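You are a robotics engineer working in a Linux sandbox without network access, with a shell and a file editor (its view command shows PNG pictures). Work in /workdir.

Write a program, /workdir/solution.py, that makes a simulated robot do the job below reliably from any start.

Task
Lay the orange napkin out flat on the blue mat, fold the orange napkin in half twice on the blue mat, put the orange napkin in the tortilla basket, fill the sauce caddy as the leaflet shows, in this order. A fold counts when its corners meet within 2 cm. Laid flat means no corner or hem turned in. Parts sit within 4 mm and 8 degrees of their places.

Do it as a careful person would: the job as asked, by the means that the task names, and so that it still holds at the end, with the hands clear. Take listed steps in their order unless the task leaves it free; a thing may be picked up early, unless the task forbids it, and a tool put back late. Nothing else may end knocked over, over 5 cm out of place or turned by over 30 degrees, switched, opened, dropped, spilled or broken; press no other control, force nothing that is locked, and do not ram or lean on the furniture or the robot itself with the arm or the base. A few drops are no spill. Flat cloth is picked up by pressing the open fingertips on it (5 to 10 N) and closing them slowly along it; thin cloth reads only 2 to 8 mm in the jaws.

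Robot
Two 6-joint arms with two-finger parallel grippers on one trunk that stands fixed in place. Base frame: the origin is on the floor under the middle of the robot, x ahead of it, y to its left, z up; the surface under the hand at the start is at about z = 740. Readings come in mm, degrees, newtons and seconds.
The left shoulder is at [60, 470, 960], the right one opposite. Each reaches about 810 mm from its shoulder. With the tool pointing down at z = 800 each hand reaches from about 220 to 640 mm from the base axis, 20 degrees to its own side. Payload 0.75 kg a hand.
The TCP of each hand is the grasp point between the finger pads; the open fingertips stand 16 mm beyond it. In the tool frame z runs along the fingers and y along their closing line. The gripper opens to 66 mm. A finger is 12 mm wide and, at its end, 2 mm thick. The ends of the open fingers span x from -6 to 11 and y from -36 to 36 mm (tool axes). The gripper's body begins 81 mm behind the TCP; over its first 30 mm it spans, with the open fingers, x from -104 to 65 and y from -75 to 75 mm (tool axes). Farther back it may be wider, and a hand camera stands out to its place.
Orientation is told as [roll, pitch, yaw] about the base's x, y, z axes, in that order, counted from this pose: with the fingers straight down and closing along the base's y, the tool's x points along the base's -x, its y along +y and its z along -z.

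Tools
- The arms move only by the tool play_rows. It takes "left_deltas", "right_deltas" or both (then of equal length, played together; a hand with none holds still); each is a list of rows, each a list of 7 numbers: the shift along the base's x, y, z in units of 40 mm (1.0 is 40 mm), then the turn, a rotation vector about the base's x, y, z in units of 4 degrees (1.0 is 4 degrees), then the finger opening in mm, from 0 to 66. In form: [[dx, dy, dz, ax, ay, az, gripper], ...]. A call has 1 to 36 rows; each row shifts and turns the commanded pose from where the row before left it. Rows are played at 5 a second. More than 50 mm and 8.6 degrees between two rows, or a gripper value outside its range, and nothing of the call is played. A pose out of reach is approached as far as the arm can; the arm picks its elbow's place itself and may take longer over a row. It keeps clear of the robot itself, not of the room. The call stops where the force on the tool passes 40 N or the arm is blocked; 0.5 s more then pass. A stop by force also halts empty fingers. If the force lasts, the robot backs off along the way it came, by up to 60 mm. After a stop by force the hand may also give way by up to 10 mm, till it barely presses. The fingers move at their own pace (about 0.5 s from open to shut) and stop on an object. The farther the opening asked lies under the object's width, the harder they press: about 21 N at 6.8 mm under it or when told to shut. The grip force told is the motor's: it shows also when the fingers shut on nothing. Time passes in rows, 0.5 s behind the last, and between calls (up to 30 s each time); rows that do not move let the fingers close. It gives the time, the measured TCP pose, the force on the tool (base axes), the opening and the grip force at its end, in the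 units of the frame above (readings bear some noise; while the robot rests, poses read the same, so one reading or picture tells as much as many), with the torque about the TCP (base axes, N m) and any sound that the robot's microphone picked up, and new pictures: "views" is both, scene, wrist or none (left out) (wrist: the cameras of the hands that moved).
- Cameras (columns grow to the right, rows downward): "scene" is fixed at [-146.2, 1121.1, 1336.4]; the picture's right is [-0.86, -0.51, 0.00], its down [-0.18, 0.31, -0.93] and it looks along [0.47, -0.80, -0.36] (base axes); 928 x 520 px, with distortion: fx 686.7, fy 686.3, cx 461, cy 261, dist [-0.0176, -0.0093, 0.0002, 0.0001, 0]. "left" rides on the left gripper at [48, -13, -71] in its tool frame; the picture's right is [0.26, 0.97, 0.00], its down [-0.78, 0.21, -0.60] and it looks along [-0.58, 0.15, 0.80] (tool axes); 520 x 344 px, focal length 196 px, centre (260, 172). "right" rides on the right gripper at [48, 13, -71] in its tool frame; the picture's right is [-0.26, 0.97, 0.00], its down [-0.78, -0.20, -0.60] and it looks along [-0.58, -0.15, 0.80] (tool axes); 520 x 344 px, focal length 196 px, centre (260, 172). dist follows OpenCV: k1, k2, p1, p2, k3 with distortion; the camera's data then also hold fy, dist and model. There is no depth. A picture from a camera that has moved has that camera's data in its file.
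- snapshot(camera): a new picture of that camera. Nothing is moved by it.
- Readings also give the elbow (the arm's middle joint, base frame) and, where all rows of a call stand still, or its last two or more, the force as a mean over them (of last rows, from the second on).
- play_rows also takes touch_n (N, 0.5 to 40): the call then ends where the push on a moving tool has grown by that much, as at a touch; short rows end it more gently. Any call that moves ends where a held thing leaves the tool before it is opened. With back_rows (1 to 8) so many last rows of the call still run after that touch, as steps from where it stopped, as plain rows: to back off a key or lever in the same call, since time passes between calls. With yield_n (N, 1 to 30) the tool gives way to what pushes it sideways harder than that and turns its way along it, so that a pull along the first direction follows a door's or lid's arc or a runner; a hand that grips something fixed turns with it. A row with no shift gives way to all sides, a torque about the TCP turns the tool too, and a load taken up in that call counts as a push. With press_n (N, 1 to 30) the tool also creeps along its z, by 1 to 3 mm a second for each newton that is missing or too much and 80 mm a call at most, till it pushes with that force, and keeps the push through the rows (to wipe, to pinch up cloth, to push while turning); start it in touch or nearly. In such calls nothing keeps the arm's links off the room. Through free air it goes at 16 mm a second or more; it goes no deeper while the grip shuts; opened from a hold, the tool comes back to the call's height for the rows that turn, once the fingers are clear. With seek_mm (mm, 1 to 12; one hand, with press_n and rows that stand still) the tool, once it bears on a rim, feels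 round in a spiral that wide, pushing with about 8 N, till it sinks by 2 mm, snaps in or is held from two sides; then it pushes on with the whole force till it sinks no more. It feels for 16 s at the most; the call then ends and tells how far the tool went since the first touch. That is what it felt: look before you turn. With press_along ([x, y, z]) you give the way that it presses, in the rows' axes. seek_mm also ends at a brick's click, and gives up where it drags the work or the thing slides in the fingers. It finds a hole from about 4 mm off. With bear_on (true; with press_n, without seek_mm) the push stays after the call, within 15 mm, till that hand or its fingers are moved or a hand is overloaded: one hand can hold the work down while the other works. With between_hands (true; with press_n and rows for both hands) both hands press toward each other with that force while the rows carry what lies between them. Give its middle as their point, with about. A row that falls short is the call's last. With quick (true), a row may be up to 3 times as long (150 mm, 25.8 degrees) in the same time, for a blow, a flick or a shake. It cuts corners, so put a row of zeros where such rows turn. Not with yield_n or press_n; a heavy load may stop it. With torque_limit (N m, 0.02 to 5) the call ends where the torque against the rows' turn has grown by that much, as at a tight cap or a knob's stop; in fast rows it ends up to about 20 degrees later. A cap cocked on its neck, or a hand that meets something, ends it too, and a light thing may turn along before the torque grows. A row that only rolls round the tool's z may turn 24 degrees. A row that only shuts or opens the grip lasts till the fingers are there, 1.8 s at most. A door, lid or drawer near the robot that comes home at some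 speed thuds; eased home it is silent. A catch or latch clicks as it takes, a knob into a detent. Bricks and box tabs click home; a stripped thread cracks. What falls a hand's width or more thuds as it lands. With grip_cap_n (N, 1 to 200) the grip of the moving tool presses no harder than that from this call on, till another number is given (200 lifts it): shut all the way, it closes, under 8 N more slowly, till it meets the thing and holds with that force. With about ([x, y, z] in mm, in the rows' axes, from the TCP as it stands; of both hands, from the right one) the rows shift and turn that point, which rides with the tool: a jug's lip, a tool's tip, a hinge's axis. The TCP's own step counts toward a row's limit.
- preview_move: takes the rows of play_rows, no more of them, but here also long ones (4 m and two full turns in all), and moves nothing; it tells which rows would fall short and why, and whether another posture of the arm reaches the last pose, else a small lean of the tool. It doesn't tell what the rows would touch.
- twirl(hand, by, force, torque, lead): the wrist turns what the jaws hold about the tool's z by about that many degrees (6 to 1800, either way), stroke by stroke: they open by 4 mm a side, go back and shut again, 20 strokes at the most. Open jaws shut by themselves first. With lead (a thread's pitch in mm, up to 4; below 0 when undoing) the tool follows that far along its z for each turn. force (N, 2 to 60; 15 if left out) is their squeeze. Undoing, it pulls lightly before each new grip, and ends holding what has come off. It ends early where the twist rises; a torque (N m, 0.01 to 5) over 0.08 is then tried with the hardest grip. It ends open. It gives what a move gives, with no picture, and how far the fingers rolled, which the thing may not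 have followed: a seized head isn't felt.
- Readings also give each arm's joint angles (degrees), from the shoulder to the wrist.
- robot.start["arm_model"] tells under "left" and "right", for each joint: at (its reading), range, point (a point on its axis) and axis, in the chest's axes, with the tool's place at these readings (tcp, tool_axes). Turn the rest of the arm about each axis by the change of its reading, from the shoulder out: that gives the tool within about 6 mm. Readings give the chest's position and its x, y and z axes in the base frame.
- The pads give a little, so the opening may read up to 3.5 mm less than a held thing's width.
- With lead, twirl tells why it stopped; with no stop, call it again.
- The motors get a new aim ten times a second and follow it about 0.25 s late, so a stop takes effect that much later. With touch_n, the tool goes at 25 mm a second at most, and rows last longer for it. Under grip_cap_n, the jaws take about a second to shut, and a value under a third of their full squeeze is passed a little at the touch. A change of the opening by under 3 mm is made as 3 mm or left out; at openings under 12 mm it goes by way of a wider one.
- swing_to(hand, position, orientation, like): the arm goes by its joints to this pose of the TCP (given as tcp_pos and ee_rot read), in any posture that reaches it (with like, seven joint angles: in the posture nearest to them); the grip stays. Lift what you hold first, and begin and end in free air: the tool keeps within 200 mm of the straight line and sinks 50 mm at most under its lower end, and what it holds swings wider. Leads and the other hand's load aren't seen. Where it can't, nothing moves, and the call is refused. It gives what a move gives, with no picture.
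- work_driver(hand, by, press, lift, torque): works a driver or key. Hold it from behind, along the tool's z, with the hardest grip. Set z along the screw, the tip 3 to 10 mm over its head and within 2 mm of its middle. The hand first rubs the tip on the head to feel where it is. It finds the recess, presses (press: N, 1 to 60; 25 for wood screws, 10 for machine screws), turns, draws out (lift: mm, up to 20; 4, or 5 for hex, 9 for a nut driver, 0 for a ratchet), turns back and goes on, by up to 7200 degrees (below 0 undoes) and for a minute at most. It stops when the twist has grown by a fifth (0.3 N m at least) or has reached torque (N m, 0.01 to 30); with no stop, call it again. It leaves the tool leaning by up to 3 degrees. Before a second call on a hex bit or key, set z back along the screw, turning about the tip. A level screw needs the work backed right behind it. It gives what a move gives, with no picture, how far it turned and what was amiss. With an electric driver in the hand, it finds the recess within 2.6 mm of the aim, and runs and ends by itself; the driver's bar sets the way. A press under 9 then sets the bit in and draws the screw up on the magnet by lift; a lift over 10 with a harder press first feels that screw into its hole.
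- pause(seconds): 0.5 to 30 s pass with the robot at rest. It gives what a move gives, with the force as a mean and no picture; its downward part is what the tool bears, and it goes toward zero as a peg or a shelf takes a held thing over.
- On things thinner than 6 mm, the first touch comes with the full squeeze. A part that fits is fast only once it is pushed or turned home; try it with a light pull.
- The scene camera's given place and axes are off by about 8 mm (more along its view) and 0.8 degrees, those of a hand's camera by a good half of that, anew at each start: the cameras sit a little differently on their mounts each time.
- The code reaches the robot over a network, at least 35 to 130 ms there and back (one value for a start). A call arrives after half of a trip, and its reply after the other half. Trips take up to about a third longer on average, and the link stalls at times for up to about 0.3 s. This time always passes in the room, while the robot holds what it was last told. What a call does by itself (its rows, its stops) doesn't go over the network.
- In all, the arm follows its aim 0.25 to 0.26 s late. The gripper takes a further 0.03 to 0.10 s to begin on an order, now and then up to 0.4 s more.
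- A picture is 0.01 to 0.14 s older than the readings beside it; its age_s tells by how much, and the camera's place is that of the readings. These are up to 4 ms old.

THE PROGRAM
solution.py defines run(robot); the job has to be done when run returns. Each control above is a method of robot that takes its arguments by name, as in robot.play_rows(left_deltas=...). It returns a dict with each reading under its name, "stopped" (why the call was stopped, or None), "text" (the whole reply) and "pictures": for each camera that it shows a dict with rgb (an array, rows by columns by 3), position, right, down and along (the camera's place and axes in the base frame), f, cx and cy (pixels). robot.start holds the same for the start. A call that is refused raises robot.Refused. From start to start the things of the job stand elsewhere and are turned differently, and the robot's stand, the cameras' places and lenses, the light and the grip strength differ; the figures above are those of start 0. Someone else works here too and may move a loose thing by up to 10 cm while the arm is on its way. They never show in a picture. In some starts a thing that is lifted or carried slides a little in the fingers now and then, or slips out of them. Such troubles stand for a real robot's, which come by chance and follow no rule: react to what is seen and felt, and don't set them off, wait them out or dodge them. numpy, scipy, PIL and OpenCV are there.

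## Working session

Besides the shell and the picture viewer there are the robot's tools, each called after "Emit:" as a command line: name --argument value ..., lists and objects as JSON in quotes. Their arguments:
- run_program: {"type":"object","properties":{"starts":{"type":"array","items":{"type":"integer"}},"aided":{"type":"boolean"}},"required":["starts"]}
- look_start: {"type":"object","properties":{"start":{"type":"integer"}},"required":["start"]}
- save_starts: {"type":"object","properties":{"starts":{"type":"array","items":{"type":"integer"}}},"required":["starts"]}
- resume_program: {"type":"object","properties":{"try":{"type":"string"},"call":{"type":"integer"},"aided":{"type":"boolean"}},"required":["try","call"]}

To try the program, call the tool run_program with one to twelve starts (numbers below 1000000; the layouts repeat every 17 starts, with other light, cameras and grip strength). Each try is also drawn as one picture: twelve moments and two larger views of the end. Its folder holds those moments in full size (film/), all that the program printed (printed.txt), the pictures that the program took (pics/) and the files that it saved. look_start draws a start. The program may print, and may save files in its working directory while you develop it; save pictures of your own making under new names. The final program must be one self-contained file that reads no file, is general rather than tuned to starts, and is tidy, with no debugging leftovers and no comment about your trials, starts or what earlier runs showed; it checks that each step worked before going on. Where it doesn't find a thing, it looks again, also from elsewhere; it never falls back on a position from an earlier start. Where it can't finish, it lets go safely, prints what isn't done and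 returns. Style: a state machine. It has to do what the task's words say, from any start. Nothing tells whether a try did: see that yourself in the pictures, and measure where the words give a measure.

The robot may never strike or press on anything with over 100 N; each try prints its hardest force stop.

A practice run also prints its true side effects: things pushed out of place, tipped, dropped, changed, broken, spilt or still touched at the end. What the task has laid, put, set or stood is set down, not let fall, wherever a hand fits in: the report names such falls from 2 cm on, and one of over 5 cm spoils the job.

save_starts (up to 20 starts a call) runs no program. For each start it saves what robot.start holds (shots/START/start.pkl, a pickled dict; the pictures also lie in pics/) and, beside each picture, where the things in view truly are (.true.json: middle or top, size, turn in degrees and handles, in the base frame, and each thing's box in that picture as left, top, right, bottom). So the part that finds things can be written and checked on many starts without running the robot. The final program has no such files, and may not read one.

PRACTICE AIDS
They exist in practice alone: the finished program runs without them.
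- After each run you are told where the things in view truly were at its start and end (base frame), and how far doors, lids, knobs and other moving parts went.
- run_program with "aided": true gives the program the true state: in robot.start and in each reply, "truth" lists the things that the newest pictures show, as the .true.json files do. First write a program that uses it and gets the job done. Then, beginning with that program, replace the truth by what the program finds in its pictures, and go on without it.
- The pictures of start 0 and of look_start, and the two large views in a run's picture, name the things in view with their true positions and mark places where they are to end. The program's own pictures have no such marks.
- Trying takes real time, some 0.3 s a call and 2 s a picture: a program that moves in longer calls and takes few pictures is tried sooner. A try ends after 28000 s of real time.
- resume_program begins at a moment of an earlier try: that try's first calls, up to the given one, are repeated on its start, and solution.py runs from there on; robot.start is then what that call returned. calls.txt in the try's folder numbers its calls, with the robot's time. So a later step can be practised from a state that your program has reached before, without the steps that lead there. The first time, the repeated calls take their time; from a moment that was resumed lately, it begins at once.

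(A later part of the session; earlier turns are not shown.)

```bash
cd /workdir; cat src/m_job.py src/z_dev.py; cat src/e_sheet.py
```

```text
# ---------------------------------------------------------------- the job

STEPS = ("lay the napkin out flat", "fold the napkin in half twice", "put the napkin in the basket",
         "fill the sauce caddy")
# Spots to look at for the napkin and the basket, and other places from which to look for the rest.
SPOTS = np.array([(630, 300), (370, 340), (520, 450), (680, 100), (290, 150), (450, -350)], float)
SHIFTS = [(0, 0, 0), (30, 45, -15), (-20, -50, 10)]


class Job:
    """A state machine: each state does one step or one check, and gives the next state."""

    # How often each state may be entered.
    LIMITS = {"calibrate": 3, "look_around": 3, "spread": 45, "fold_once": 8, "check_halved": 30,
              "fold_twice": 12, "check_folded": 24, "put_away": 8, "check_basket": 12,
              "take_stock": 14, "stand_up": 6, "fill": 20, "check_caddy": 1}

    def __init__(self, robot):
        self.robot, self.rig = robot, Rig(robot)
        self.hands = self.spreader = self.folder = self.filler = None
        self.napkin = self.basket = None    # as they were last seen
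        self.done = 0                       # how many of the STEPS
        self.visits = dict.fromkeys(self.LIMITS, 0)
        self.repeats = 0                    # how often the state has followed on itself

    def run(self):
        state = self.calibrate
        state = OPT.pop('from', state)  # dev
        try:
            while state:
                state = enter(self, state)  # dev
                name = state.__name__
                self.visits[name] += 1
                if self.visits[name] > self.LIMITS[name]:
                    raise Trouble(f"too many tries at '{name.replace('_', ' ')}'")
                following = state()
                self.repeats = self.repeats + 1 if following == state else 0
                state = following
        except (Trouble, self.robot.Refused) as trouble:
            self.give_up(trouble)

    def give_up(self, trouble):
        """Set down what is held, lift the hands and tell what is left."""
        try:
            if self.hands:
                self.hands.set_down()
                self.filler.put_back()
                self.hands.withdraw()
        except self.robot.Refused as refusal:
            print(f"The hands could not be withdrawn: {refusal}")
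        print(f"Stopped: {trouble}. Not done: {'; '.join(STEPS[self.done:])}.")
        if self.done == 3:
            print(f"Not in the caddy: {', '.join(self.filler.waiting) or 'unknown'}.")

    # ------------------------------------------------------------ finding things

    def viewpoint(self, name):
        """Another shift of the hand for each visit of a state."""
        return SHIFTS[(self.visits[name] - 1) % len(SHIFTS)]

    def on_mat(self):
        self.napkin = Sheet(self.hands.survey(), self.hands.room.mat, self.hands.room.mat)
        note('look', st=self.st, area=self.napkin.area / 900, **(dict(sides=self.napkin.sides(), blunt=self.napkin.blunt(), hem=self.napkin.hemmed()) if self.napkin.area > 15000 else {}))  # dev
        return self.napkin

    def find_napkin(self):
        """The napkin, on the mat or anywhere round it."""
        napkin = self.on_mat()
        if napkin.area and self.spreader.lies_on_mat(napkin):
            return napkin
        for spot in [napkin.middle, *SPOTS] if napkin.area else SPOTS:
            for _ in range(2):
                napkin = Sheet([self.hands.look_at(spot)], self.hands.room.mat, spot, 220, MAT_Z + 8)
                note('heap', area=napkin.area / 900)  # dev
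                if not napkin.area or norm(napkin.middle - spot) < 70:
                    break
                spot = napkin.middle
            if napkin.area:
                return napkin
        raise Trouble("the napkin is not to be seen")

    def find_basket(self):
        """Look for the basket from more and more places; true once it is found."""
        views = []
        for spot in [SPOTS[1] if self.basket is None else self.basket[:2], *SPOTS[:5]]:
            views.append(self.hands.look_at(spot))
            basket = find_basket(views)
            if basket is not None:
                self.basket = basket
                self.hands.room.posts["basket"] = basket_posts(basket)
                note('basket', at=basket)  # dev
                return True
        return False

    # ------------------------------------------------------------ the states

    def calibrate(self):
        mat = survey(self.rig, lift=25 * self.repeats)
        if mat is None:
            return self.calibrate
        self.hands = Hands(self.rig, Room(self.rig.arms, mat))
        self.spreader, self.filler = Spreader(self.hands), Filler(self.hands)
        note('cal', mat=mat, _arms={h: a.errors for h, a in self.rig.arms.items()})  # dev
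        return self.look_around

    def look_around(self):
        """Learn what stands round the mat, so as to keep clear of it."""
        if not self.filler.take_stock(SHIFTS[self.repeats]) and self.repeats < 2:
            return self.look_around
        if not self.find_basket():
            raise Trouble("the basket is not to be seen")
        return self.spread

    def spread(self):
        self.done = 0
        napkin = self.find_napkin()
        if napkin.is_flat() and self.spreader.well_placed(napkin):
            self.done, self.folder = 1, Folder(self.hands, napkin)
            return self.fold_once
        if not self.spreader.improve(napkin):
            raise Trouble("the napkin is out of reach")
        return self.spread

    def fold_once(self):
        return self.check_halved if self.folder.fold_once(self.napkin) else self.spread

    def corners_meet(self, mends, within, floor=MAT_Z):
        """Whether no corner needs mending; if some do, they are drawn together."""
        if max(norm(shift) for _, shift in mends.values()) < within + 1.5 * self.repeats:
            return True
        self.hands.nudge({side: mend for side, mend in mends.items() if norm(mend[1]) > 3.5}, floor)
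        return False

    def check_halved(self):
        napkin = self.on_mat()
        if not is_folded(napkin, 2) or self.repeats == 5:
            return self.spread
        return self.fold_twice if self.corners_meet(self.folder.mends_once(napkin), 6) else self.check_halved

    def fold_twice(self):
        return self.check_folded if self.folder.fold_twice(self.napkin) else self.check_halved

    def check_folded(self):
        napkin = self.on_mat()
        if not is_folded(napkin, 1) or self.repeats == 5:
            return self.spread
        if not self.corners_meet({"right": self.folder.mend_twice(napkin)}, 6):
            return self.check_folded
        self.done = 2
        return self.put_away

    def put_away(self):
        if not self.find_basket():
            raise Trouble("the basket is not to be seen")
        return self.check_basket if self.folder.put_away(self.napkin, self.basket) else self.check_folded

    def check_basket(self):
        """The napkin must lie in the basket with its corners still together."""
        view = self.hands.look_at(self.basket[:2], back=0)
        napkin = Sheet([view], self.hands.room.mat, self.basket, 180, BASKET_FLOOR + 6)
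        note('inbasket', area=napkin.area / 900, **(dict(sides=napkin.sides(), off=np.abs((napkin.outline - self.basket[:2]) @ turn2(self.basket[2])).max()) if napkin.area else {}))  # dev
        if not (is_folded(napkin, 1) and lies_in(napkin, self.basket)) or self.repeats == 5:
            return self.spread
        if not self.corners_meet({"left": self.folder.mend_twice(napkin)}, 7, BASKET_FLOOR):
            return self.check_basket
        self.done = 3
        return self.take_stock

    def take_stock(self):
        self.rig.move({"left": self.hands.parked("left")})
        found = self.filler.take_stock(self.viewpoint("take_stock"))
        if not self.filler.waiting:
            return self.check_caddy
        return self.fill if found else self.stand_up

    def stand_up(self):
        """What does not stand on the table may have fallen over."""
        self.filler.stand_up(self.viewpoint("stand_up"))
        return self.take_stock

    def fill(self):
        if not self.filler.set_next():
            return self.take_stock
        return self.fill if self.filler.waiting else self.check_caddy

    def check_caddy(self):
        if not self.filler.all_stand(SHIFTS):
            raise Trouble("not every thing is seen standing in the caddy")
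        self.done = 4
        self.hands.withdraw()
        print("Done: the napkin lies folded in the basket and the caddy is filled.")
        return None


def run(robot):
    Job(robot).run()


# ======== development harness ========
import pickle, os, time, sys, re, traceback, io, zlib, glob
class Rec:
    def __init__(s, robot):
        globals()['REC']=s; s._r=robot; s.start=robot.start; s.Refused=robot.Refused; s.truth={}; s.n=0; s.f=open('log.pkl','wb'); s.txt=open('dev.txt','w',buffering=1); s.t=0
        s.num=int(re.search(r'start(\d+)',os.getcwd()).group(1)); s.keep('start',{},robot.start)
    def keep(s,name,k,r):
        for t in r.get('truth',[]) or []: s.truth[t['name']+('T' if 'top' in t else '')]=t
        q=dict(r); q['pictures']={c:dict(p,rgb=cv2.imencode('.jpg',p['rgb'][...,::-1],[cv2.IMWRITE_JPEG_QUALITY,98,cv2.IMWRITE_JPEG_SAMPLING_FACTOR,cv2.IMWRITE_JPEG_SAMPLING_FACTOR_444])[1].tobytes()) for c,p in (r.get('pictures') or {}).items()}
        s.put(name,k,q)
    def put(s,name,k,q): pickle.dump((s.n,name,k,q),s.f); s.f.flush()
    def say(s,*a): print(*a,file=s.txt)
    def mark(s,name,/,**k): s.put('mark',dict(k,name=name),{}); s.say('==',name,' '.join('%s=%s'%(a,str(np.round(b,1).tolist() if isinstance(b,(np.ndarray,float)) else b).replace(' ','')) for a,b in k.items() if not a.startswith('_')),s.state() if name in('look','inbasket','heap','over') else '')
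    def state(s):
        n=s.truth.get('orange napkin')
        if not n: return ''
        c=np.array(n['own_corners']); D=norm(c[:,None,:2]-c[None,:,:2])
        return 'C%s P%s o%s'%(str(c.astype(int).tolist()).replace(' ',''),str(np.sort(D[np.triu_indices(4,1)]).round().astype(int).tolist()).replace(' ',''),n['lies_open'])
    def corners(s): return np.array(s.truth['orange napkin']['own_corners'])
    def __getattr__(s,name):
        def f(**k):
            t=time.time(); r=getattr(s._r,name)(**k); s.n+=1; s.keep(name,k,r); s.t=r.get('t') or s.t
            n=[x for x in r.get('truth',[]) or [] if 'napkin' in x['name']]
            s.say(s.n,name[:5],'w%.0f'%(time.time()-t),'t',r.get('t'),{a:b for a,b in k.items() if 'deltas' not in a and a!='views'} or '',r.get('stopped') or '',*re.findall(r'(\w+) hand out of reach.*?\((.*?;.*?)\)',r.get('text','')),
                  *['%s %s %s F%s w%s'%(h[0],np.round(r[h+'_tcp_pos']).astype(int),np.round(r[h+'_ee_rot']).astype(int),np.round(r[h+'_force']).astype(int),r[h+'_gripper_width']) for h in HANDS if h+'_deltas' in k and h+'_tcp_pos' in r],
                  'C %s %s'%(str(np.array(n[0]['own_corners'],int).tolist()).replace(' ',''),n[0]['lies_open']) if n else '', r.get('sound') or '')
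            return r
        return f
def note(name,**k): REC.mark(name,**k)
class _P(pickle.Pickler):
    def persistent_id(s,o):
        if o is globals().get('REC'): return 'robot'
        if isinstance(o,type) and o.__name__ in ('Job','Rig','Arm','Room','Hands','Spreader','Folder','Filler','Sheet','View','Grab'): return 'cls:'+o.__name__
class _U(pickle.Unpickler):
    def persistent_load(s,p): return globals().get('REC') if p=='robot' else globals()[p[4:]]
def thaw(b): return _U(io.BytesIO(zlib.decompress(b))).load()
def redirect(job,name): return name
def enter(job,state):
    globals()['JOB']=job
    name=redirect(job,state.__name__); job.st=name
    keep=job.rig.reply; job.rig.reply={k:v for k,v in keep.items() if k!='pictures'}
    nap=job.napkin
    if name not in('fold_once','fold_twice','put_away'): job.napkin=None
    b=io.BytesIO(); _P(b).dump(job); job.napkin=nap
    note('state',to=name,n=REC.n,t=REC.t,_job=zlib.compress(b.getvalue(),1))
    return getattr(job,name)
_move=Rig.move
def _watched(rig,ways,*a,**k):
    job=globals().get('JOB')
    if not job or not job.hands: return _move(rig,ways,*a,**k)
    room=job.hands.room; W=in_step(ways); P={s:x.pose() for s,x in rig.arms.items()}; gr=999; ga=rig.closest(ways)
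    but=job.filler.waiting[0] if job.st=='fill' and job.filler.waiting else None
    for n in range(max(map(len,W.values()))):
        Q=dict(P)
        for s,w in W.items(): Q[s]=(P[s][0] if w[n][1] is None else w[n][1],P[s][1] if w[n][0] is None else np.array(w[n][0],float)); Q[s]=(rig.arms[s].leaned(Q[s][1],Q[s][0]),Q[s][1])
        for u in np.linspace(0,1,7)[1:]:
            for s in W: gr=min(gr,room.gap(rig.arms[s].balls(turn(turn_of(Q[s][0]@P[s][0].T)*u)@P[s][0],P[s][1]+(Q[s][1]-P[s][1])*u,40),but))
        P=Q
    if ga<15 or gr<3: REC.say('   !! gap arms %.0f room %.0f'%(ga,gr))
    r=_move(rig,ways,*a,**k)
    e={s[0]:np.round(rig.tip(s)-P[s][1],1).tolist() for s in W if norm(rig.tip(s)-P[s][1])>5}
    if e: REC.say('   miss',e)
    return r
Rig.move=_watched
def resume(robot,src,call):
    "the job of an earlier try as it was at that call"
    L=[]; f=open(glob.glob(f'/workdir/runs/{src}')[0]+'/log.pkl','rb')
    while True:
        try: L.append(pickle.load(f))
        except Exception: break
    k=[k for n,name,k,r in L if name=='mark' and k['name']=='state' and n==call][-1]
    st=dict(L[0][3]); st.update({a:v for a,v in robot.start.items() if a!='arm_model'}); robot.start=st
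    robot=Rec(robot); job=thaw(k['_job'])
    robot.mark('cal',mat=job.hands.room.mat,_arms={h:a.errors for h,a in job.rig.arms.items()})
    robot.run=int(re.search(r'/(\d+)_start',os.getcwd()).group(1))
    return job,getattr(job,k['to'])
def dev_drop(f):
    if f.held.name not in OPT.get('drop',[]): return False
    OPT['drop'].remove(f.held.name); rig=f.rig; p=f.held.foot(); d=OPT.get('dropdir',0)
    f.bring([(p+14*UP,10),(at(p,885),30)],f.held.heading)
    c=plane((330,-560),(480,-280),0)[::10,::10,:2].reshape(-1,2); P=f.room.posts_but(f.held.name); q=c[(norm(c[:,None]-P[:,:2])-P[:,2]).min(1).argmax()]
    ax=turn(50*at(along(d),0))@tool(f.arm.outward(q),0)
    rig.move({'right':[pose(at(q,930),tool(f.arm.outward(q),0),pace=30),pose(at(q,880),ax,pace=20),pose(),pose(grip=66),pose()]})
    f.let_go(58); note('dropped'); return True
OPT=dict(press=7); RNG=np.random.default_rng(0)
def vary(reach,still,roll): return reach,still,roll,0.0
def pinched(rig,grabs,empty,attempt,w0,t0):
    for s in empty:
        g=grabs[s]; R=t0[s][0]; y=R[:,1]*np.sign(R[:2,1]@g.inward)
        REC.mark('pinch',s=s[0],k='SE'[1-g.still] if g.by_edge else 'N',n=attempt,op=round(g.opening),roll=round(norm(g.roll)),F=PRESS,w=(OPT['first'][s][0],w0[s],rig.arms[s].width),rl=float(np.degrees(np.arcsin(y[2]))),
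                 _st=JOB.st,_first=OPT['first'][s],_pose=t0[s],_point=g.point,_inward=g.inward,_ok=rig.arms[s].width>0.4)


# ---------------------------------------------------------------- the napkin as it lies

SIZE = 300.0              # of the napkin
CELL = 2.0                # size of a cell of the top view
PITCH = 40.0              # of the pale stripes
MARGINS = (23.5, 34.0)    # from a hem to the middle of the first pale stripe


class Sheet:
    """The napkin seen from above: its outline, and which parts of that are true hems."""

    def __init__(self, views, mat, centre, half=300.0, z=MAT_Z + 1.5):
        steps = np.arange(-half, half + 1, CELL)
        self.origin = np.asarray(centre[:2]) - half
        grid = np.stack(np.meshgrid(steps + centre[0], steps + centre[1], [z]), -1)[:, :, 0]
        warmth, pale, glow, straw, weight = [], [], [], [], []
        for view in views:
            pixels = view.project(grid)
            image = balanced(view)
            red, green, blue = (sample(image[..., c], pixels) + 3 for c in range(3))
            sharpness = norm(view.project(grid + [1, 0, 0]) - pixels) * norm(
                view.project(grid + [0, 1, 0]) - pixels)
            weight.append(view.sees(pixels) * (red + green + blue > 110) * sharpness ** 2)
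            warmth.append(np.minimum((red - blue) / (red + blue) + 0.12,
                                     (red - green) / (red + green) + 0.035))
            pale.append(np.minimum(green / red, 1))
            glow.append(red)
            straw.append((green - blue > 0.54 * (red - blue)) & (green > 1.15 * blue) & (red > green)
                         & (sample(view.rgb[..., 0], pixels) < 248) & (weight[-1] > 0))
        weight = np.array(weight)
        self.known = weight.sum(0) > 0
        self.pale, glow = (weight * [pale, glow]).sum(1) / (weight.sum(0) + 1e-12)
        warmth = np.where(weight > 0, warmth, 1).min(0)
        straw = cv2.medianBlur(np.uint8(np.any(straw, 0) & (mat_distance(grid[..., :2], mat) > -15)), 3)
        basket = cv2.dilate(cv2.erode(straw, np.ones((7, 7))), np.ones((19, 19))) & straw
        self.mask = self.largest_piece(self.known & (warmth > 0) & (basket == 0), glow)
        self.area = self.mask.sum() * CELL ** 2
        if self.area > 0:
            self.middle = self.place(np.argwhere(self.mask)[:, ::-1].mean(0))
            self.trace()

    def place(self, cells):
        return self.origin + CELL * np.asarray(cells)

    def read(self, image, points):
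        return sample(image.astype(np.float32), (points - self.origin) / CELL)

    def largest_piece(self, cloth, glow):
        """The piece with the most orange in it, with its holes filled."""
        orange = cloth & (self.pale > 0.3) & (self.pale < 0.68)
        # Pale stripes lie near the orange and are about as bright.
        cloth = orange | (cloth & maximum_filter(orange, 15) & (glow > 0.58 * maximum_filter(glow * orange, 15)))
        cloth = cv2.morphologyEx(cloth.astype(np.uint8), cv2.MORPH_OPEN, np.ones((3, 3)))
        count, labels = cv2.connectedComponents(cloth)
        orange = np.bincount(labels[orange], minlength=count)
        orange[0] = 0
        mask = np.zeros_like(cloth)
        if orange.max() * CELL ** 2 > 2500:
            piece = (labels == orange.argmax()).astype(np.uint8)
            cv2.drawContours(mask, cv2.findContours(piece, cv2.RETR_EXTERNAL, 1)[0], -1, 1, -1)
        return mask

    def trace(self):
        """The outline at even steps, anticlockwise; its bends, hems and tips."""
        fine = cv2.resize(cv2.GaussianBlur(self.mask * 255, (0, 0), 0.8), None, fx=2, fy=2)
        contour = max(cv2.findContours((fine > 127).astype(np.uint8), cv2.RETR_EXTERNAL, 1)[0], key=len)
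        points = self.place((contour[::-1, 0] - 0.5) / 2)
        points = gaussian_filter1d(points, 1.5, axis=0, mode="wrap")
        way = np.r_[0, np.cumsum(norm(np.diff(points, axis=0)))]
        even = np.arange(0, way[-1], CELL)
        self.outline = np.column_stack([np.interp(even, way, part) for part in points.T])
        ahead = np.roll(self.outline, -12, 0) - self.outline
        behind = self.outline - np.roll(self.outline, 12, 0)
        self.bend = wrap(bearing(ahead.T) - bearing(behind.T))
        self.hem = self.find_hems()
        peaks = (self.bend == maximum_filter1d(self.bend, 21, mode="wrap")) & (self.bend > 28)
        self.tips = np.flatnonzero(peaks)

    def find_hems(self):
        """A hem has a stripe running beside it at the right distance; a crease mostly has not."""
        tangent = np.roll(self.outline, -7, 0) - np.roll(self.outline, 7, 0)
        tangent /= norm(tangent)[:, None] + 1e-9
        inward = across(tangent.T).T
        depths = np.arange(7, 52, 2.0)
        points = (self.outline[:, None, None] + depths[:, None, None] * inward[:, None, None]
                  + np.linspace(-14, 14, 8)[:, None] * tangent[:, None, None])
        profile = np.percentile(self.read(self.pale, points), 30, axis=2)
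        inside = self.read(self.mask, points).mean((1, 2)) > 0.8
        dark, light = np.percentile(self.pale[self.mask > 0], [20, 92])
        stripe = np.max([profile[:, np.abs(off) <= 2].max(1) - np.maximum(
            profile[:, (off <= -10) & (off > -26)].mean(1), profile[:, off >= 10].mean(1))
            for off in depths - np.array(MARGINS)[:, None]], 0)
        hem = inside & (stripe > 0.45 * (light - dark))
        return median_filter(hem.astype(np.uint8), 11, mode="wrap") > 0

    def hem_between(self, first, second):
        """The length of true hem on a nearly straight stretch of outline between two tips."""
        count, length = len(self.outline), 0.0
        for a, b in ((first, second), (second, first)):
            stretch = np.arange(a, a + (b - a) % count) % count
            if len(stretch) * CELL < 1.15 * norm(self.outline[a] - self.outline[b]):
                length = max(length, self.hem[stretch].sum() * CELL)
        return length

    def cornerness(self, tip):
        """How much a tip of the outline looks like one of the napkin's own corners."""
        low, high = sorted(self.hem[(tip + way * np.arange(8, 26)) % len(self.hem)].mean()
                           for way in (-1, 1))
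        square = abs(self.bend[tip] - 88) < 30
        return (0.6 * low + 0.4 * high) * square + 0.3 * min(self.bend[tip] / 90, 1.2)

    def inside(self, tip, depth):
        """The point that lies so far inside a tip of the outline, and the way in."""
        point = self.outline[tip]
        cells = self.place(np.argwhere(self.mask)[:, ::-1])
        inward = unit(cells[norm(cells - point) < 45].mean(0) - point)
        return point + depth * inward, inward

    def corners(self):
        """Where the straight sides meet: near left, near right, far right, far left."""
        axes = turn2(wrap(cv2.minAreaRect(np.float32(self.outline))[2], 90))
        corners = []
        for signs in np.array([[-1, 1], [-1, -1], [1, -1], [1, 1]]):
            points = self.outline @ axes * signs
            corner = points[points.sum(1).argmax()].copy()
            for axis in (0, 1, 0, 1):
                back = corner[1 - axis] - points[:, 1 - axis]
                side = points[(back > 14) & (back < 60) & (points[:, axis] > corner[axis] - 45), axis]
                corner[axis] = np.median(side) if len(side) else corner[axis]
            corners.append(axes @ (corner * signs))
        return np.array(corners)

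    def axes(self):
        """The ways along its sides: away from the robot, and to the right."""
        away = unit([-1, -1, 1, 1] @ self.corners + across([-1, 1, 1, -1] @ self.corners))
        return np.array([away, -across(away)])

    def sides(self):
        """Lengths of the near, right, far and left side."""
        return norm(np.roll(self.corners, -1, 0) - self.corners)

    def blunt(self):
        """How far the outline stays away from each corner."""
        return norm(self.outline - self.corners[:, None]).min(1)

    def along_sides(self):
        """For each side, the numbers of eighteen points of the outline that are spread along it."""
        ends = np.linspace(self.corners, np.roll(self.corners, -1, 0), 22, axis=1)[:, 2:-2]
        return norm(self.outline - ends[..., None, :]).argmin(-1)

    def hemmed(self):
        """For each half of each side, the share that is true hem."""
        return self.hem[self.along_sides()].reshape(8, -1).mean(1)

    def edge_near(self, point, inward):
        """Where the line that runs inward through this point meets the cloth."""
        depths, asides = np.arange(-19.75, 20, 0.5), np.linspace(-6, 6, 5)
        cloth = self.read(self.mask, point + depths[:, None, None] * inward + asides[:, None] * across(inward))
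        return point + (20 - 40 * cloth.mean()) * inward

    def stripe_near(self, point, normal, run):
        """How far along `normal` the nearest pale stripe lies, judged along the stretch `run`."""
        offsets = np.arange(-PITCH / 2, PITCH / 2, 0.5)
        points = point + offsets[:, None, None] * normal + np.linspace(*run, 16)
        seen = self.read(cv2.erode(self.mask & self.known, np.ones((3, 3))), points) > 0.9
        dark = np.percentile(self.pale[self.mask > 0], 30)
        paleness = ((self.read(self.pale, points) - dark) * seen).sum(1) / (seen.sum(1) + 2)
        return offsets[gaussian_filter1d(paleness, 6, mode="wrap").argmax()]

    def top_corner(self, guess, first, second, margins):
        """The top layer's corner near a guess, told by the stripes that run beside its two hems."""
        pale = np.where(cv2.erode(self.mask, np.ones((3, 3))) > 0, self.pale, np.median(self.pale[self.mask > 0]))
        offsets, slopes = np.arange(-PITCH / 2, PITCH / 2, 0.5), np.arange(-0.2, 0.21, 0.02)
        run, lines = np.arange(14, 95, 4.0), []
        for normal, tangent, margin in zip((first, second), (second, first), margins):
            depth = margin + offsets[:, None, None] + slopes[:, None] * (run - 50)
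            score = sum(weight * self.read(pale, guess + (depth + stripe)[..., None] * normal
                                           + run[:, None] * tangent).mean(-1)
                        for stripe, weight in ((0, 1), (PITCH, 0.6)))
            score = gaussian_filter(score, (3, 1), mode=("wrap", "nearest"))
            row, column = np.unravel_index(score.argmax(), score.shape)
            lines.append((offsets[row], slopes[column]))
        (offset_a, slope_a), (offset_b, slope_b) = lines
        depths = np.linalg.solve([[1, -slope_a], [-slope_b, 1]], [offset_a - 50 * slope_a, offset_b - 50 * slope_b])
        return guess + depths @ [first, second]

    def margins(self):
        """Of a spread napkin: how far the first stripes lie from the near, far, left and right hem."""
        (away, rightward), edges = self.axes, self.outline[self.along_sides()]
        inward = np.array([away, -rightward, -away, rightward])[:, None]
        narrow, wide = (self.read(self.pale, edges + margin * inward).mean(1) for margin in MARGINS)
        near, right, far, left = narrow - wide
        return dict(zip(("near", "far", "left", "right"),
                        MARGINS[::1 if near > far else -1] + MARGINS[::1 if left > right else -1]))

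    def is_flat(self, wavy=0):
        """Whether it is a full square with true hems; so many half sides may be wavy."""
        return (self.area > (0.89 + 0.04 * bool(wavy)) * SIZE ** 2 and np.abs(self.sides() - SIZE + 8).max() < 20
                and self.blunt().max() < 14 and np.sort(self.hemmed())[wavy] > 0.5)


def balanced(view):
    """The picture with the camera's colour cast taken out, judged by the green table."""
    image = view.rgb.astype(np.float32)
    table = is_table(smooth(view.rgb)) & (view.free > 0) & (image.max(2) < 250)
    if table.sum() < 2000:
        return image
    colour = np.median(image[table], 0)
    return image * TABLE_COLOUR * colour[1] / colour


TABLE_COLOUR = np.array([0.82, 1.0, 0.77], np.float32)
```

```bash
cd /workdir; cat src/c_rig.py src/d_room.py; cat dev/f2.py dev/g3.py dev/table.py dev/smoke.py dev/smoke3.py
```

```text
# ---------------------------------------------------------------- both arms

def pose(tip=None, axes=None, grip=None, pace=45.0):
    """A waypoint of the fingertips; what is left out stays. `pace` is in mm a row."""
    return tip, axes, grip, pace


def apart(first, second):
    """The least distance between two sets of balls."""
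    return (norm(first[0][:, None] - second[0]) - first[1][:, None] - second[1]).min()


def in_step(ways):
    """The hands' ways as lists of equal length."""
    ways = {side: way if isinstance(way, list) else [way] for side, way in ways.items()}
    count = max(map(len, ways.values()))
    return {side: way + [pose()] * (count - len(way)) for side, way in ways.items()}


class Leg:
    """A straight move between two readings; the wrist rolls the way that its range allows."""

    def __init__(self, arm, here, there, grip, pace):
        self.start, self.shift, self.grip = here[0], there[1] - here[1], grip
        self.roll = np.array([0, 0, arm.roll_sign * (there[2][5] - here[2][5])])
        self.swing = turn_of(there[0] @ turn(-self.roll) @ here[0].T)
        turning = max(norm(turn_of(self.axes(u + 0.01) @ self.axes(u).T)) for u in (0, 0.5, 1))
        self.rows = max(norm(self.shift) / pace, 100 * turning / 8.4, 1)

    def axes(self, share):
        return turn(self.swing * share) @ self.start @ turn(self.roll * share)

    def played(self, shares):
        return [[*self.shift * (b - a) / 40, *turn_of(self.axes(b) @ self.axes(a).T) / 4, self.grip]
                for a, b in zip(shares, shares[1:])]


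class Rig:
    """Moves the arms to true poses and takes pictures."""

    def __init__(self, robot):
        self.robot = robot
        self.arms = {side: Arm(side, robot.start) for side in HANDS}
        self.reply = robot.start
        self.stopped = None
        self.patience = 3

    def tip(self, side):
        return self.arms[side].pose()[1]

    def axes(self, side):
        return self.arms[side].pose()[0]

    def play(self, rows, **options):
        """Play rows in as many calls as they need; gives the number of a row that fell short."""
        total, press = len(next(iter(rows.values()))), options.get("press_n")
        for first in range(0, total, 36):
            parts = {side: np.array(r[first:first + 36], float) for side, r in rows.items()}
            led = {side + "_deltas": self.arms[side].leading(part, press).tolist()
                   for side, part in parts.items()}
            self.reply = self.robot.play_rows(**led, **options)
            self.stopped = self.reply["stopped"]
            for side, arm in self.arms.items():
                if side in parts:
                    arm.follow(self.reply, parts[side], press)
                else:
                    arm.note(self.reply)
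            short = re.search(r"out of reach.*?row (\d+)", self.reply["text"])
            if self.stopped or short:
                return first + int(short.group(1)) if short and not self.stopped else None
        return None

    def move(self, ways, rest=0, **options):
        """Go through each hand's waypoints, the hands keeping step; true unless stopped."""
        ways = in_step(ways)
        count = len(next(iter(ways.values())))
        legs = {side: self.legs(self.arms[side], way) for side, way in ways.items()}
        rows, ends = {side: [] for side in ways}, []
        for number in range(count):
            steps = int(np.ceil(max(legs[side][number].rows for side in ways)))
            shares = np.linspace(0, 1, steps + 1)
            if number == count - 1 and max(norm(legs[s][number].shift) for s in ways) > 13 * steps:
                shares = np.insert(shares, -1, 1 - 0.32 / steps)
            for side in ways:
                rows[side] += legs[side][number].played(shares)
            ends.append(len(rows[side]))
        for side in ways:
            rows[side] += [[0] * 6 + [rows[side][-1][6]]] * rest
        short = self.play(rows, **options)
        # A row that falls short ends its call: go on from there, but not for ever.
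        if short and short < ends[-1] and self.patience > 0:
            self.patience -= 1
            done = np.searchsorted(ends, short, side="right")
            self.move({side: way[done:] for side, way in ways.items()}, rest, **options)
            self.patience += 1
        return not self.stopped

    @staticmethod
    def legs(arm, way):
        (axes, tip), grip = arm.pose(), arm.grip
        here, legs = (arm.read_axes, arm.read_tcp, arm.joints), []
        for new_tip, new_axes, new_grip, pace in way:
            grip = grip if new_grip is None else new_grip
            there = here
            if new_tip is not None or new_axes is not None:
                tip = tip if new_tip is None else np.asarray(new_tip, float)
                axes = axes if new_axes is None else new_axes
                there = arm.reading_for(arm.leaned(tip, axes), tip, here[2])
            legs.append(Leg(arm, here, there, grip, pace))
            here = there
        return legs

    def settle(self, goals, within=2.0, tries=2):
        """Take up what the soft joints left of a move; goals are (tip, axes) for each hand."""
        for _ in range(tries):
            off = {s: pose(*goal, pace=6) for s, goal in goals.items()
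                   if norm(goal[0] - self.tip(s)) > within}
            if not off:
                break
            self.move(off)

    def picture(self, side):
        """A new picture of a hand's camera, with the readings."""
        return self.arms[side].raw(self.robot.snapshot(camera=side)["pictures"][side])

    def view(self, side):
        return self.arms[side].view(self.picture(side))

    def closest(self, *turns):
        """How close the arms come to each other over these moves."""
        poses, least = {side: arm.pose() for side, arm in self.arms.items()}, np.inf
        for ways in map(in_step, turns):
            for stops in zip(*ways.values()):
                goals = dict(poses)
                for side, (tip, axes, _, _) in zip(ways, stops):
                    tip = poses[side][1] if tip is None else np.asarray(tip)
                    goals[side] = self.arms[side].leaned(tip, poses[side][0] if axes is None else axes), tip
                for share in np.linspace(0.2, 1, 5):
                    least = min(least, apart(*(self.arms[side].balls(
                        turn(share * turn_of(goals[side][0] @ axes.T)) @ axes,
                        tip + share * (goals[side][1] - tip)) for side, (axes, tip) in poses.items())))
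                poses = goals
        return least

    def travel(self, ways, **options):
        """Move through free air: both hands at once, or in turn if they would come too close."""
        plans = [[ways]]
        if len(ways) == 2:
            plans += [[{side: ways[side]} for side in order] for order in (HANDS, HANDS[::-1])]
        turns = max(plans, key=lambda plan: min(self.closest(*plan) + 8 * (len(plan) == 1), 40))
        return all([self.move(ways, **options) for ways in turns])

    def look(self, ways):
        """Move, come to rest and give the views of the hands that moved."""
        self.travel(ways, rest=2)
        return [self.view(side) for side in ways]


# Left-hand poses (x, y, z, heading, tilt) for the calibration; the right hand mirrors them.
SURVEY = {
    "left": [(330, 150, 960, -45, -10), (400, 140, 890, -92, 0), (400, 110, 880, -52, 28),
             (290, 150, 830, -48, 10), (300, 110, 1030, -5, -15), (520, 200, 960, -100, 5)],
    "right": [(330, -200, 960, 45, -10), (400, -200, 900, 92, 0), (400, -170, 900, 52, 28),
              (300, -170, 900, 40, 5), (300, -150, 1030, 5, -15), (540, -420, 980, 110, 15)]}


def survey(rig, lift=0.0):
    """Photograph the mat from several postures and calibrate the arms; gives the mat's place."""
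    raws = {side: [] for side in HANDS}
    for stops in zip(*(SURVEY[side] for side in HANDS)):
        rig.move({side: pose([x, y, z + lift], tool(heading, tilt), OPEN)
                  for side, (x, y, z, heading, tilt) in zip(HANDS, stops)}, rest=2)
        for side in HANDS:
            raws[side].append(rig.picture(side))
    for arm in rig.arms.values():
        arm.errors = np.zeros(15)
    mat, miss = calibrate(rig.arms, raws)
    return mat if miss < 1.0 else None


# ---------------------------------------------------------------- keeping clear

LEAFLET_WIDTH, LEAFLET_TOP, LEAFLET_SLOPE = 440.0, 1010.0, 0.33
TRUNK = np.array([85.0, 960.0])    # its front and its top


class Room:
    """What stands round the mat, and hand poses that keep clear of it."""

    def __init__(self, arms, mat):
        self.arms, self.mat = arms, mat
        self.leaflet = mat[:2] + [MAT_HALF[0] + 5, -LEAFLET_WIDTH / 2], along(90)
        self.leaflet_seen = False
        self.posts = {}    # for each thing, rows of x, y, radius and top that cover it

    def to_leaflet(self, points, height):
        """About how far these points are from the leaflet; below 0 behind it."""
        end, direction = self.leaflet
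        beside, before = np.moveaxis((points - end) @ np.c_[direction, across(direction)], -1, 0)
        return functools.reduce(np.maximum, [0.95 * (before + LEAFLET_SLOPE * (height - TABLE_Z)),
                                             height - LEAFLET_TOP, -beside - 20, beside - LEAFLET_WIDTH])

    def posts_but(self, name):
        return np.vstack([rows for other, rows in self.posts.items() if other != name] + [np.zeros((1, 4))])

    def gap(self, balls, but=None):
        """The least distance from these balls to the things on the table, the leaflet and the trunk."""
        (centres, radii), posts = balls, self.posts_but(but)
        beside = np.maximum(norm(centres[:, None, :2] - posts[:, :2]) - posts[:, 2], 0)
        above = np.maximum(centres[:, 2:] - posts[:, 3], 0)
        trunk = (centres[:, [0, 2]] - TRUNK).max(1)
        return (np.min([self.to_leaflet(centres[:, :2], centres[:, 2]), np.hypot(beside, above).min(1), trunk], 0)
                - radii).min()

    def blank_out(self, views, names):
        """Mark the leaflet and the named things as not seen in these views."""
        (end, direction), circle = self.leaflet, along(np.arange(0, 360, 30)).T
        lean = at(-LEAFLET_SLOPE * across(direction), 1) * (LEAFLET_TOP - TABLE_Z)
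        solids = [[at(end + (first + width) * direction + 8 * across(direction), TABLE_Z) + rise * lean
                   for width in (0, 40) for rise in (0, 1)] for first in np.arange(-35, LEAFLET_WIDTH, 40)]
        solids += [[at(post[:2] + (post[2] + 5) * way, z) for way in circle for z in (TABLE_Z, post[3] + 5)]
                   for name in names for post in np.array(self.posts.get(name, []))]
        for view, solid in itertools.product(views, solids):
            if ((solid - view.position) @ view.axes[:, 2]).min() > 30:
                cv2.fillConvexPoly(view.free, cv2.convexHull(np.int32(view.project(solid))), 0)

    def highest(self, start, end, but=None):
        """The top of the tallest thing near the line between two places."""
        posts = self.posts_but(but)
        near = norm(np.linspace(start, end, 30)[:, None] - posts[:, :2]).min(0) < posts[:, 2] + 70
        return posts[near, 3].max(initial=TABLE_Z)

    def grip_cost(self, side, point, heading, tilt, opening, name):
        """How awkward it is to have the fingers so on both sides of that point of a thing."""
        arm, axes = self.arms[side], tool(heading, tilt)
        tip, twist = point + 12 * axes[:, 2], wrap(heading - arm.outward(point))
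        if max(arm.overreach(axes, tip), arm.overreach(axes, tip + 45 * UP)) > -4 or abs(twist) > 153:
            return np.inf
        balls = arm.balls(axes, tip, opening)
        gap, (wrist, *_, elbow) = self.gap(balls, but=name), balls[0][-8:]
        bend = np.degrees(np.arccos(unit(wrist - elbow) @ axes[:, 2]))
        cost = (max(20 - gap, 0) / 5) ** 2 + (twist / 80) ** 2
        cost += (max(210 - norm((wrist - arm.shoulder)[:2]), 0) / 15) ** 2
        return cost + (max(35 - bend, 0) / 10) ** 2 + (max(bend - 105, 0) / 5) ** 2 if gap > -3 else np.inf

    def astride(self, side, point, tilt, opening, name):
        """The best (cost, heading) for tilted fingers on both sides of an upright thing."""
        return min((self.grip_cost(side, point, heading, tilt, opening, name), heading)
                   for heading in self.arms[side].outward(point) + np.arange(-152, 153, 8.0))

    def stances(self, side, tip, heading, opening, strict=25.0, cant=np.eye(3)):
        """Poses with level fingertips at that point, best first: (cost, heading, axes, balls)."""
        arm, found = self.arms[side], []
        outward = arm.outward(tip)
        turns = np.arange(-100, 101, 10.0)
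        for own in heading + 180 * np.round((outward - heading) / 180) + turns:
            for tilt in np.arange(-24, 43, 6.0) if abs(own - outward) <= 100 else ():
                axes = cant @ tool(own, tilt)
                if arm.overreach(axes, tip) <= 0:
                    balls = arm.balls(axes, tip, opening)
                    gap = self.gap(balls)
                    if gap > 8:
                        cost = (wrap(own - heading, 180) / strict) ** 2 + (tilt / 30) ** 2
                        cost += ((own - outward) / 150) ** 2 + (max(25 - gap, 0) / 12) ** 2
                        found.append((cost, own, axes, balls))
        return sorted(found, key=lambda stance: stance[0])

    def together(self, choices):
        """The cheapest stances of one or two hands that leave room between them, or None."""
        if len(choices) == 1:
            return next(({side: found[0]} for side, found in choices.items() if found), None)
        pairs = sorted(itertools.product(choices["left"][:60], choices["right"][:60]),
                       key=lambda pair: pair[0][0] + pair[1][0])
        return next((dict(zip(HANDS, pair)) for pair in pairs[:1500]
                     if apart(pair[0][3], pair[1][3]) > 25), None)

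    def carrying(self, tips, headings):
        """Tool axes for shut hands at these points, near the given headings and well clear."""
        best = -np.inf, None
        for share, lean in itertools.product((1, 0.6, 0.3, 0), (0, 12, 24, 36, -12)):
            axes, balls = {}, []
            for side, tip in tips.items():
                arm = self.arms[side]
                outward = arm.outward(tip)
                heading = outward + share * np.clip(wrap(headings[side] - outward), -115, 115)
                axes[side] = arm.leaned(tip, tool(heading), lean)
                balls.append(arm.balls(axes[side], tip, 30))
            gap = min([self.gap(b) for b in balls] + [apart(*balls) - 15] * (len(balls) - 1)
                      if len(balls) > 1 else [self.gap(balls[0])])
            if gap > 12:
                return axes
            best = max(best, (gap, axes), key=lambda entry: entry[0])
        return best[1]
def vary(reach,still,roll):
    v=OPT['var']; st=JOB.st
    if st in('spread','fold_once'): return reach+v[0],v[1],*((4,0.),(5,1.2),(8,1.))[v[2]]
    return reach,still,*((roll,0.),(roll,1.),(4,0.))[v[2]]
def redirect(job,name):
    OPT['var']=(int(RNG.choice([0,7])),bool(RNG.integers(2)),int(RNG.integers(3))); OPT['press']=float(RNG.choice([4.5,7]))
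    if REC.t>570 and name not in('check_basket','check_folded'): raise Trouble('time')
    if OPT['caddy']:
        if name=='spread': return 'take_stock'
        if name=='take_stock' and job.visits[name]>=6 or name=='check_caddy':
            print('caddy',REC.t,job.filler.waiting,job.filler.all_stand(SHIFTS)); OPT['caddy']=False; return 'spread'
        return name
    if name=='take_stock': print('BASKET',job.visits['spread'],REC.t,REC.state()); return 'spread'
    if name in('fold_once','put_away'): print(name,job.visits['spread'],REC.t,REC.state().split(' ',1)[-1])
    return name
def run(robot):
    global RNG
    robot=Rec(robot); v=robot.num; RNG=np.random.default_rng(v)
    OPT.update(caddy=v in(40,41,47,45,49,44),drop={45:['red bottle'],49:['pepper shaker'],44:['green bottle','salt shaker']}.get(v,[]),dropdir=v*70)
    OPT['drop']=[n for n in CRUETS if any(d.split()[0] in n for d in OPT['drop'])]; robot.say(OPT)
    job=Job(robot)
    for _ in range(3):
        try: return job.run()
        except Exception:
            robot.say(traceback.format_exc()); print('CRASH',traceback.format_exc()[-300:])
            if not job.hands: return
            job.hands.set_down(); job.filler.put_back(); OPT['caddy']=False; OPT['from']=job.spread
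# second fold by lifting the spine
TABLE=eval(open('/workdir/dev/table.py').read())
def fold2(job,halved,inset=5,op=46,F=8,tilt=22,back=14,dy=0,H=150,endH=16,endroll=20,run=150,pace=22):
    rig,hands=job.rig,job.hands; OPT['press']=F; (away,rightward),K=halved.axes,halved.corners
    c=REC.corners(); o=np.lexsort((c[:,2],c[:,1]>c[:,1].mean())); heading=bearing(away)
    near=lambda p: halved.outline[norm(halved.outline-p).argmin()]
    P={'left':near(K[:2].mean(0))+inset*away+dy*rightward,'right':near(K[2:].mean(0))-back*away+dy*rightward}
    grabs={s:Grab(P[s],rightward,op) for s in HANDS}; AX={'left':tool(heading,tilt),'right':rig.arms['right'].leaned(at(P['right'],MAT_Z),tool(heading,0))}
    AX['right']=tool(heading,[t for t in range(0,30,2) if rig.arms['right'].overreach(tool(heading,t),at(P['right'],MAT_Z))<0][0])
    st={s:(0,heading,AX[s]) for s in HANDS}
    if not hands.pinch(grabs,st): print('no pinch',[rig.arms[s].width for s in HANDS]); hands.release(); return
    A=np.array([at(away,0),at(rightward,0),UP]); f=lambda x:str(np.round(x@A.T).astype(int).tolist()).replace(' ','')
    T=hands.tips(); rig.picture('left'); c1=REC.corners()
    def both(right,z,roll=0,pace=pace): return {s:pose(at(T[s][:2]+right*rightward,MAT_Z+z),turn(roll*at(away,0))@AX[s],pace=pace) for s in HANDS}
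    def go(*W,**k): rig.move({s:[w[s] for w in W] for s in HANDS},**k)
    go(both(0,H),both(85,H),rest=2,views='both'); c2=REC.corners(); tip=rig.tip('left')
    go(both(85-.2*run,H-35),both(85-.6*run,62),both(85-run,endH,endroll,14),rest=1); rig.picture('left')
    T=hands.tips(); rig.move({s:[pose(grip=40),pose(),pose(T[s]+45*UP,pace=15)] for s in HANDS},views='wrist'); hands.headings={}; c4=REC.corners()
    sh=job.on_mat(); D=norm(c4[:,None]-c4)
    line='%s pinch(D,C,A,B)%s hang%s end(C,A,B)%s max%.0f sides%s'%(str(TABLE[REC.run][2]).replace(' ','').replace("'",''),f((c1-c)[o]),f(c2[o]-tip),f(c4[o[1:]]-c4[o[0]]),D.max(),sh.sides().round())
    print(line); print(REC.run,line,file=open('/workdir/tmp/trials.txt','a'))
def run(robot):
    num=int(re.search(r'/(\d+)_start',os.getcwd()).group(1)); src,call,k=TABLE[num]
    job,_=resume(robot,src,call); globals()['JOB']=job; job.st='x'; job.rig.picture('left')
    fold2(job,job.napkin,**k)
{35:('027_start48',100,dict(tilt=26,endroll=0,endH=22)),
}
"runs the built solution.py on a stand-in robot"
import runpy,os,sys
src=open('/workdir/dev/fake.py').read(); exec(src.replace("Arm.needed_lead=","_x="))
r=Run('026_start22'); G=runpy.run_path('/workdir/solution.py'); g=G['run'].__globals__
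os.makedirs('/workdir/tmp/x_start0',exist_ok=True); os.chdir('/workdir/tmp/x_start0')
REC=type('X',(),{'say':lambda *a:None})()
rob=Fake(start_of(5)); rob.least=1.5; g['survey']=lambda rig,lift=0:r.mat; g['Arm'].needed_lead=lambda s,j: np.zeros(6)
S=[sheet_at(r,n) for n in(r.at('look')[1],r.at('look')[3],118,148,163,220,231,241,241,241,241)]
def own(sh):
    o=g['Sheet'].__new__(g['Sheet']); o.__dict__.update(sh.__dict__); return o
om=g['Job'].on_mat; it=iter(S+[S[-1]]*999)
def on_mat(job): om(job); job.napkin=own(next(it)); return job.napkin
g['Job'].on_mat=on_mat; g['find_basket']=lambda v:np.array([370,330,5.]); g['Job'].LIMITS.update(spread=5,take_stock=2)
g['Spreader'].well_placed=lambda s,sh:True
G['run'](rob); print('smoke ok',rob.t)
import runpy,os,sys
src=open('/workdir/dev/fake.py').read(); exec(src.replace("Arm.needed_lead=","_x="))
num=int(sys.argv[1]); T=eval(open('/workdir/dev/table.py').read())[num]; r=Run(T[0]); G=runpy.run_path('/workdir/solution.py'); g=G['run'].__globals__
os.makedirs(f'/workdir/tmp/{num}_start0',exist_ok=True); os.chdir(f'/workdir/tmp/{num}_start0')
REC=type('X',(),{'say':lambda *a:print(*a)})()
st=dict(r.L[0][3]); st.update([r.replies[n] for n in range(T[1]+1) if n in r.replies and 'left_tcp_pos' in r.replies[n]][-1]); st['pictures']=start_of(0)['pictures']; st['truth']=r.replies[T[1]].get('truth') or [x for n in range(T[1]) for x in r.replies.get(n,{}).get('truth') or []]
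rob=Fake(st); g['Arm'].needed_lead=lambda s,j: np.zeros(6)
if len(sys.argv)>2: g['Job'].on_mat=lambda job: job.napkin
G['run'](rob); print('smoke ok',rob.t)
```

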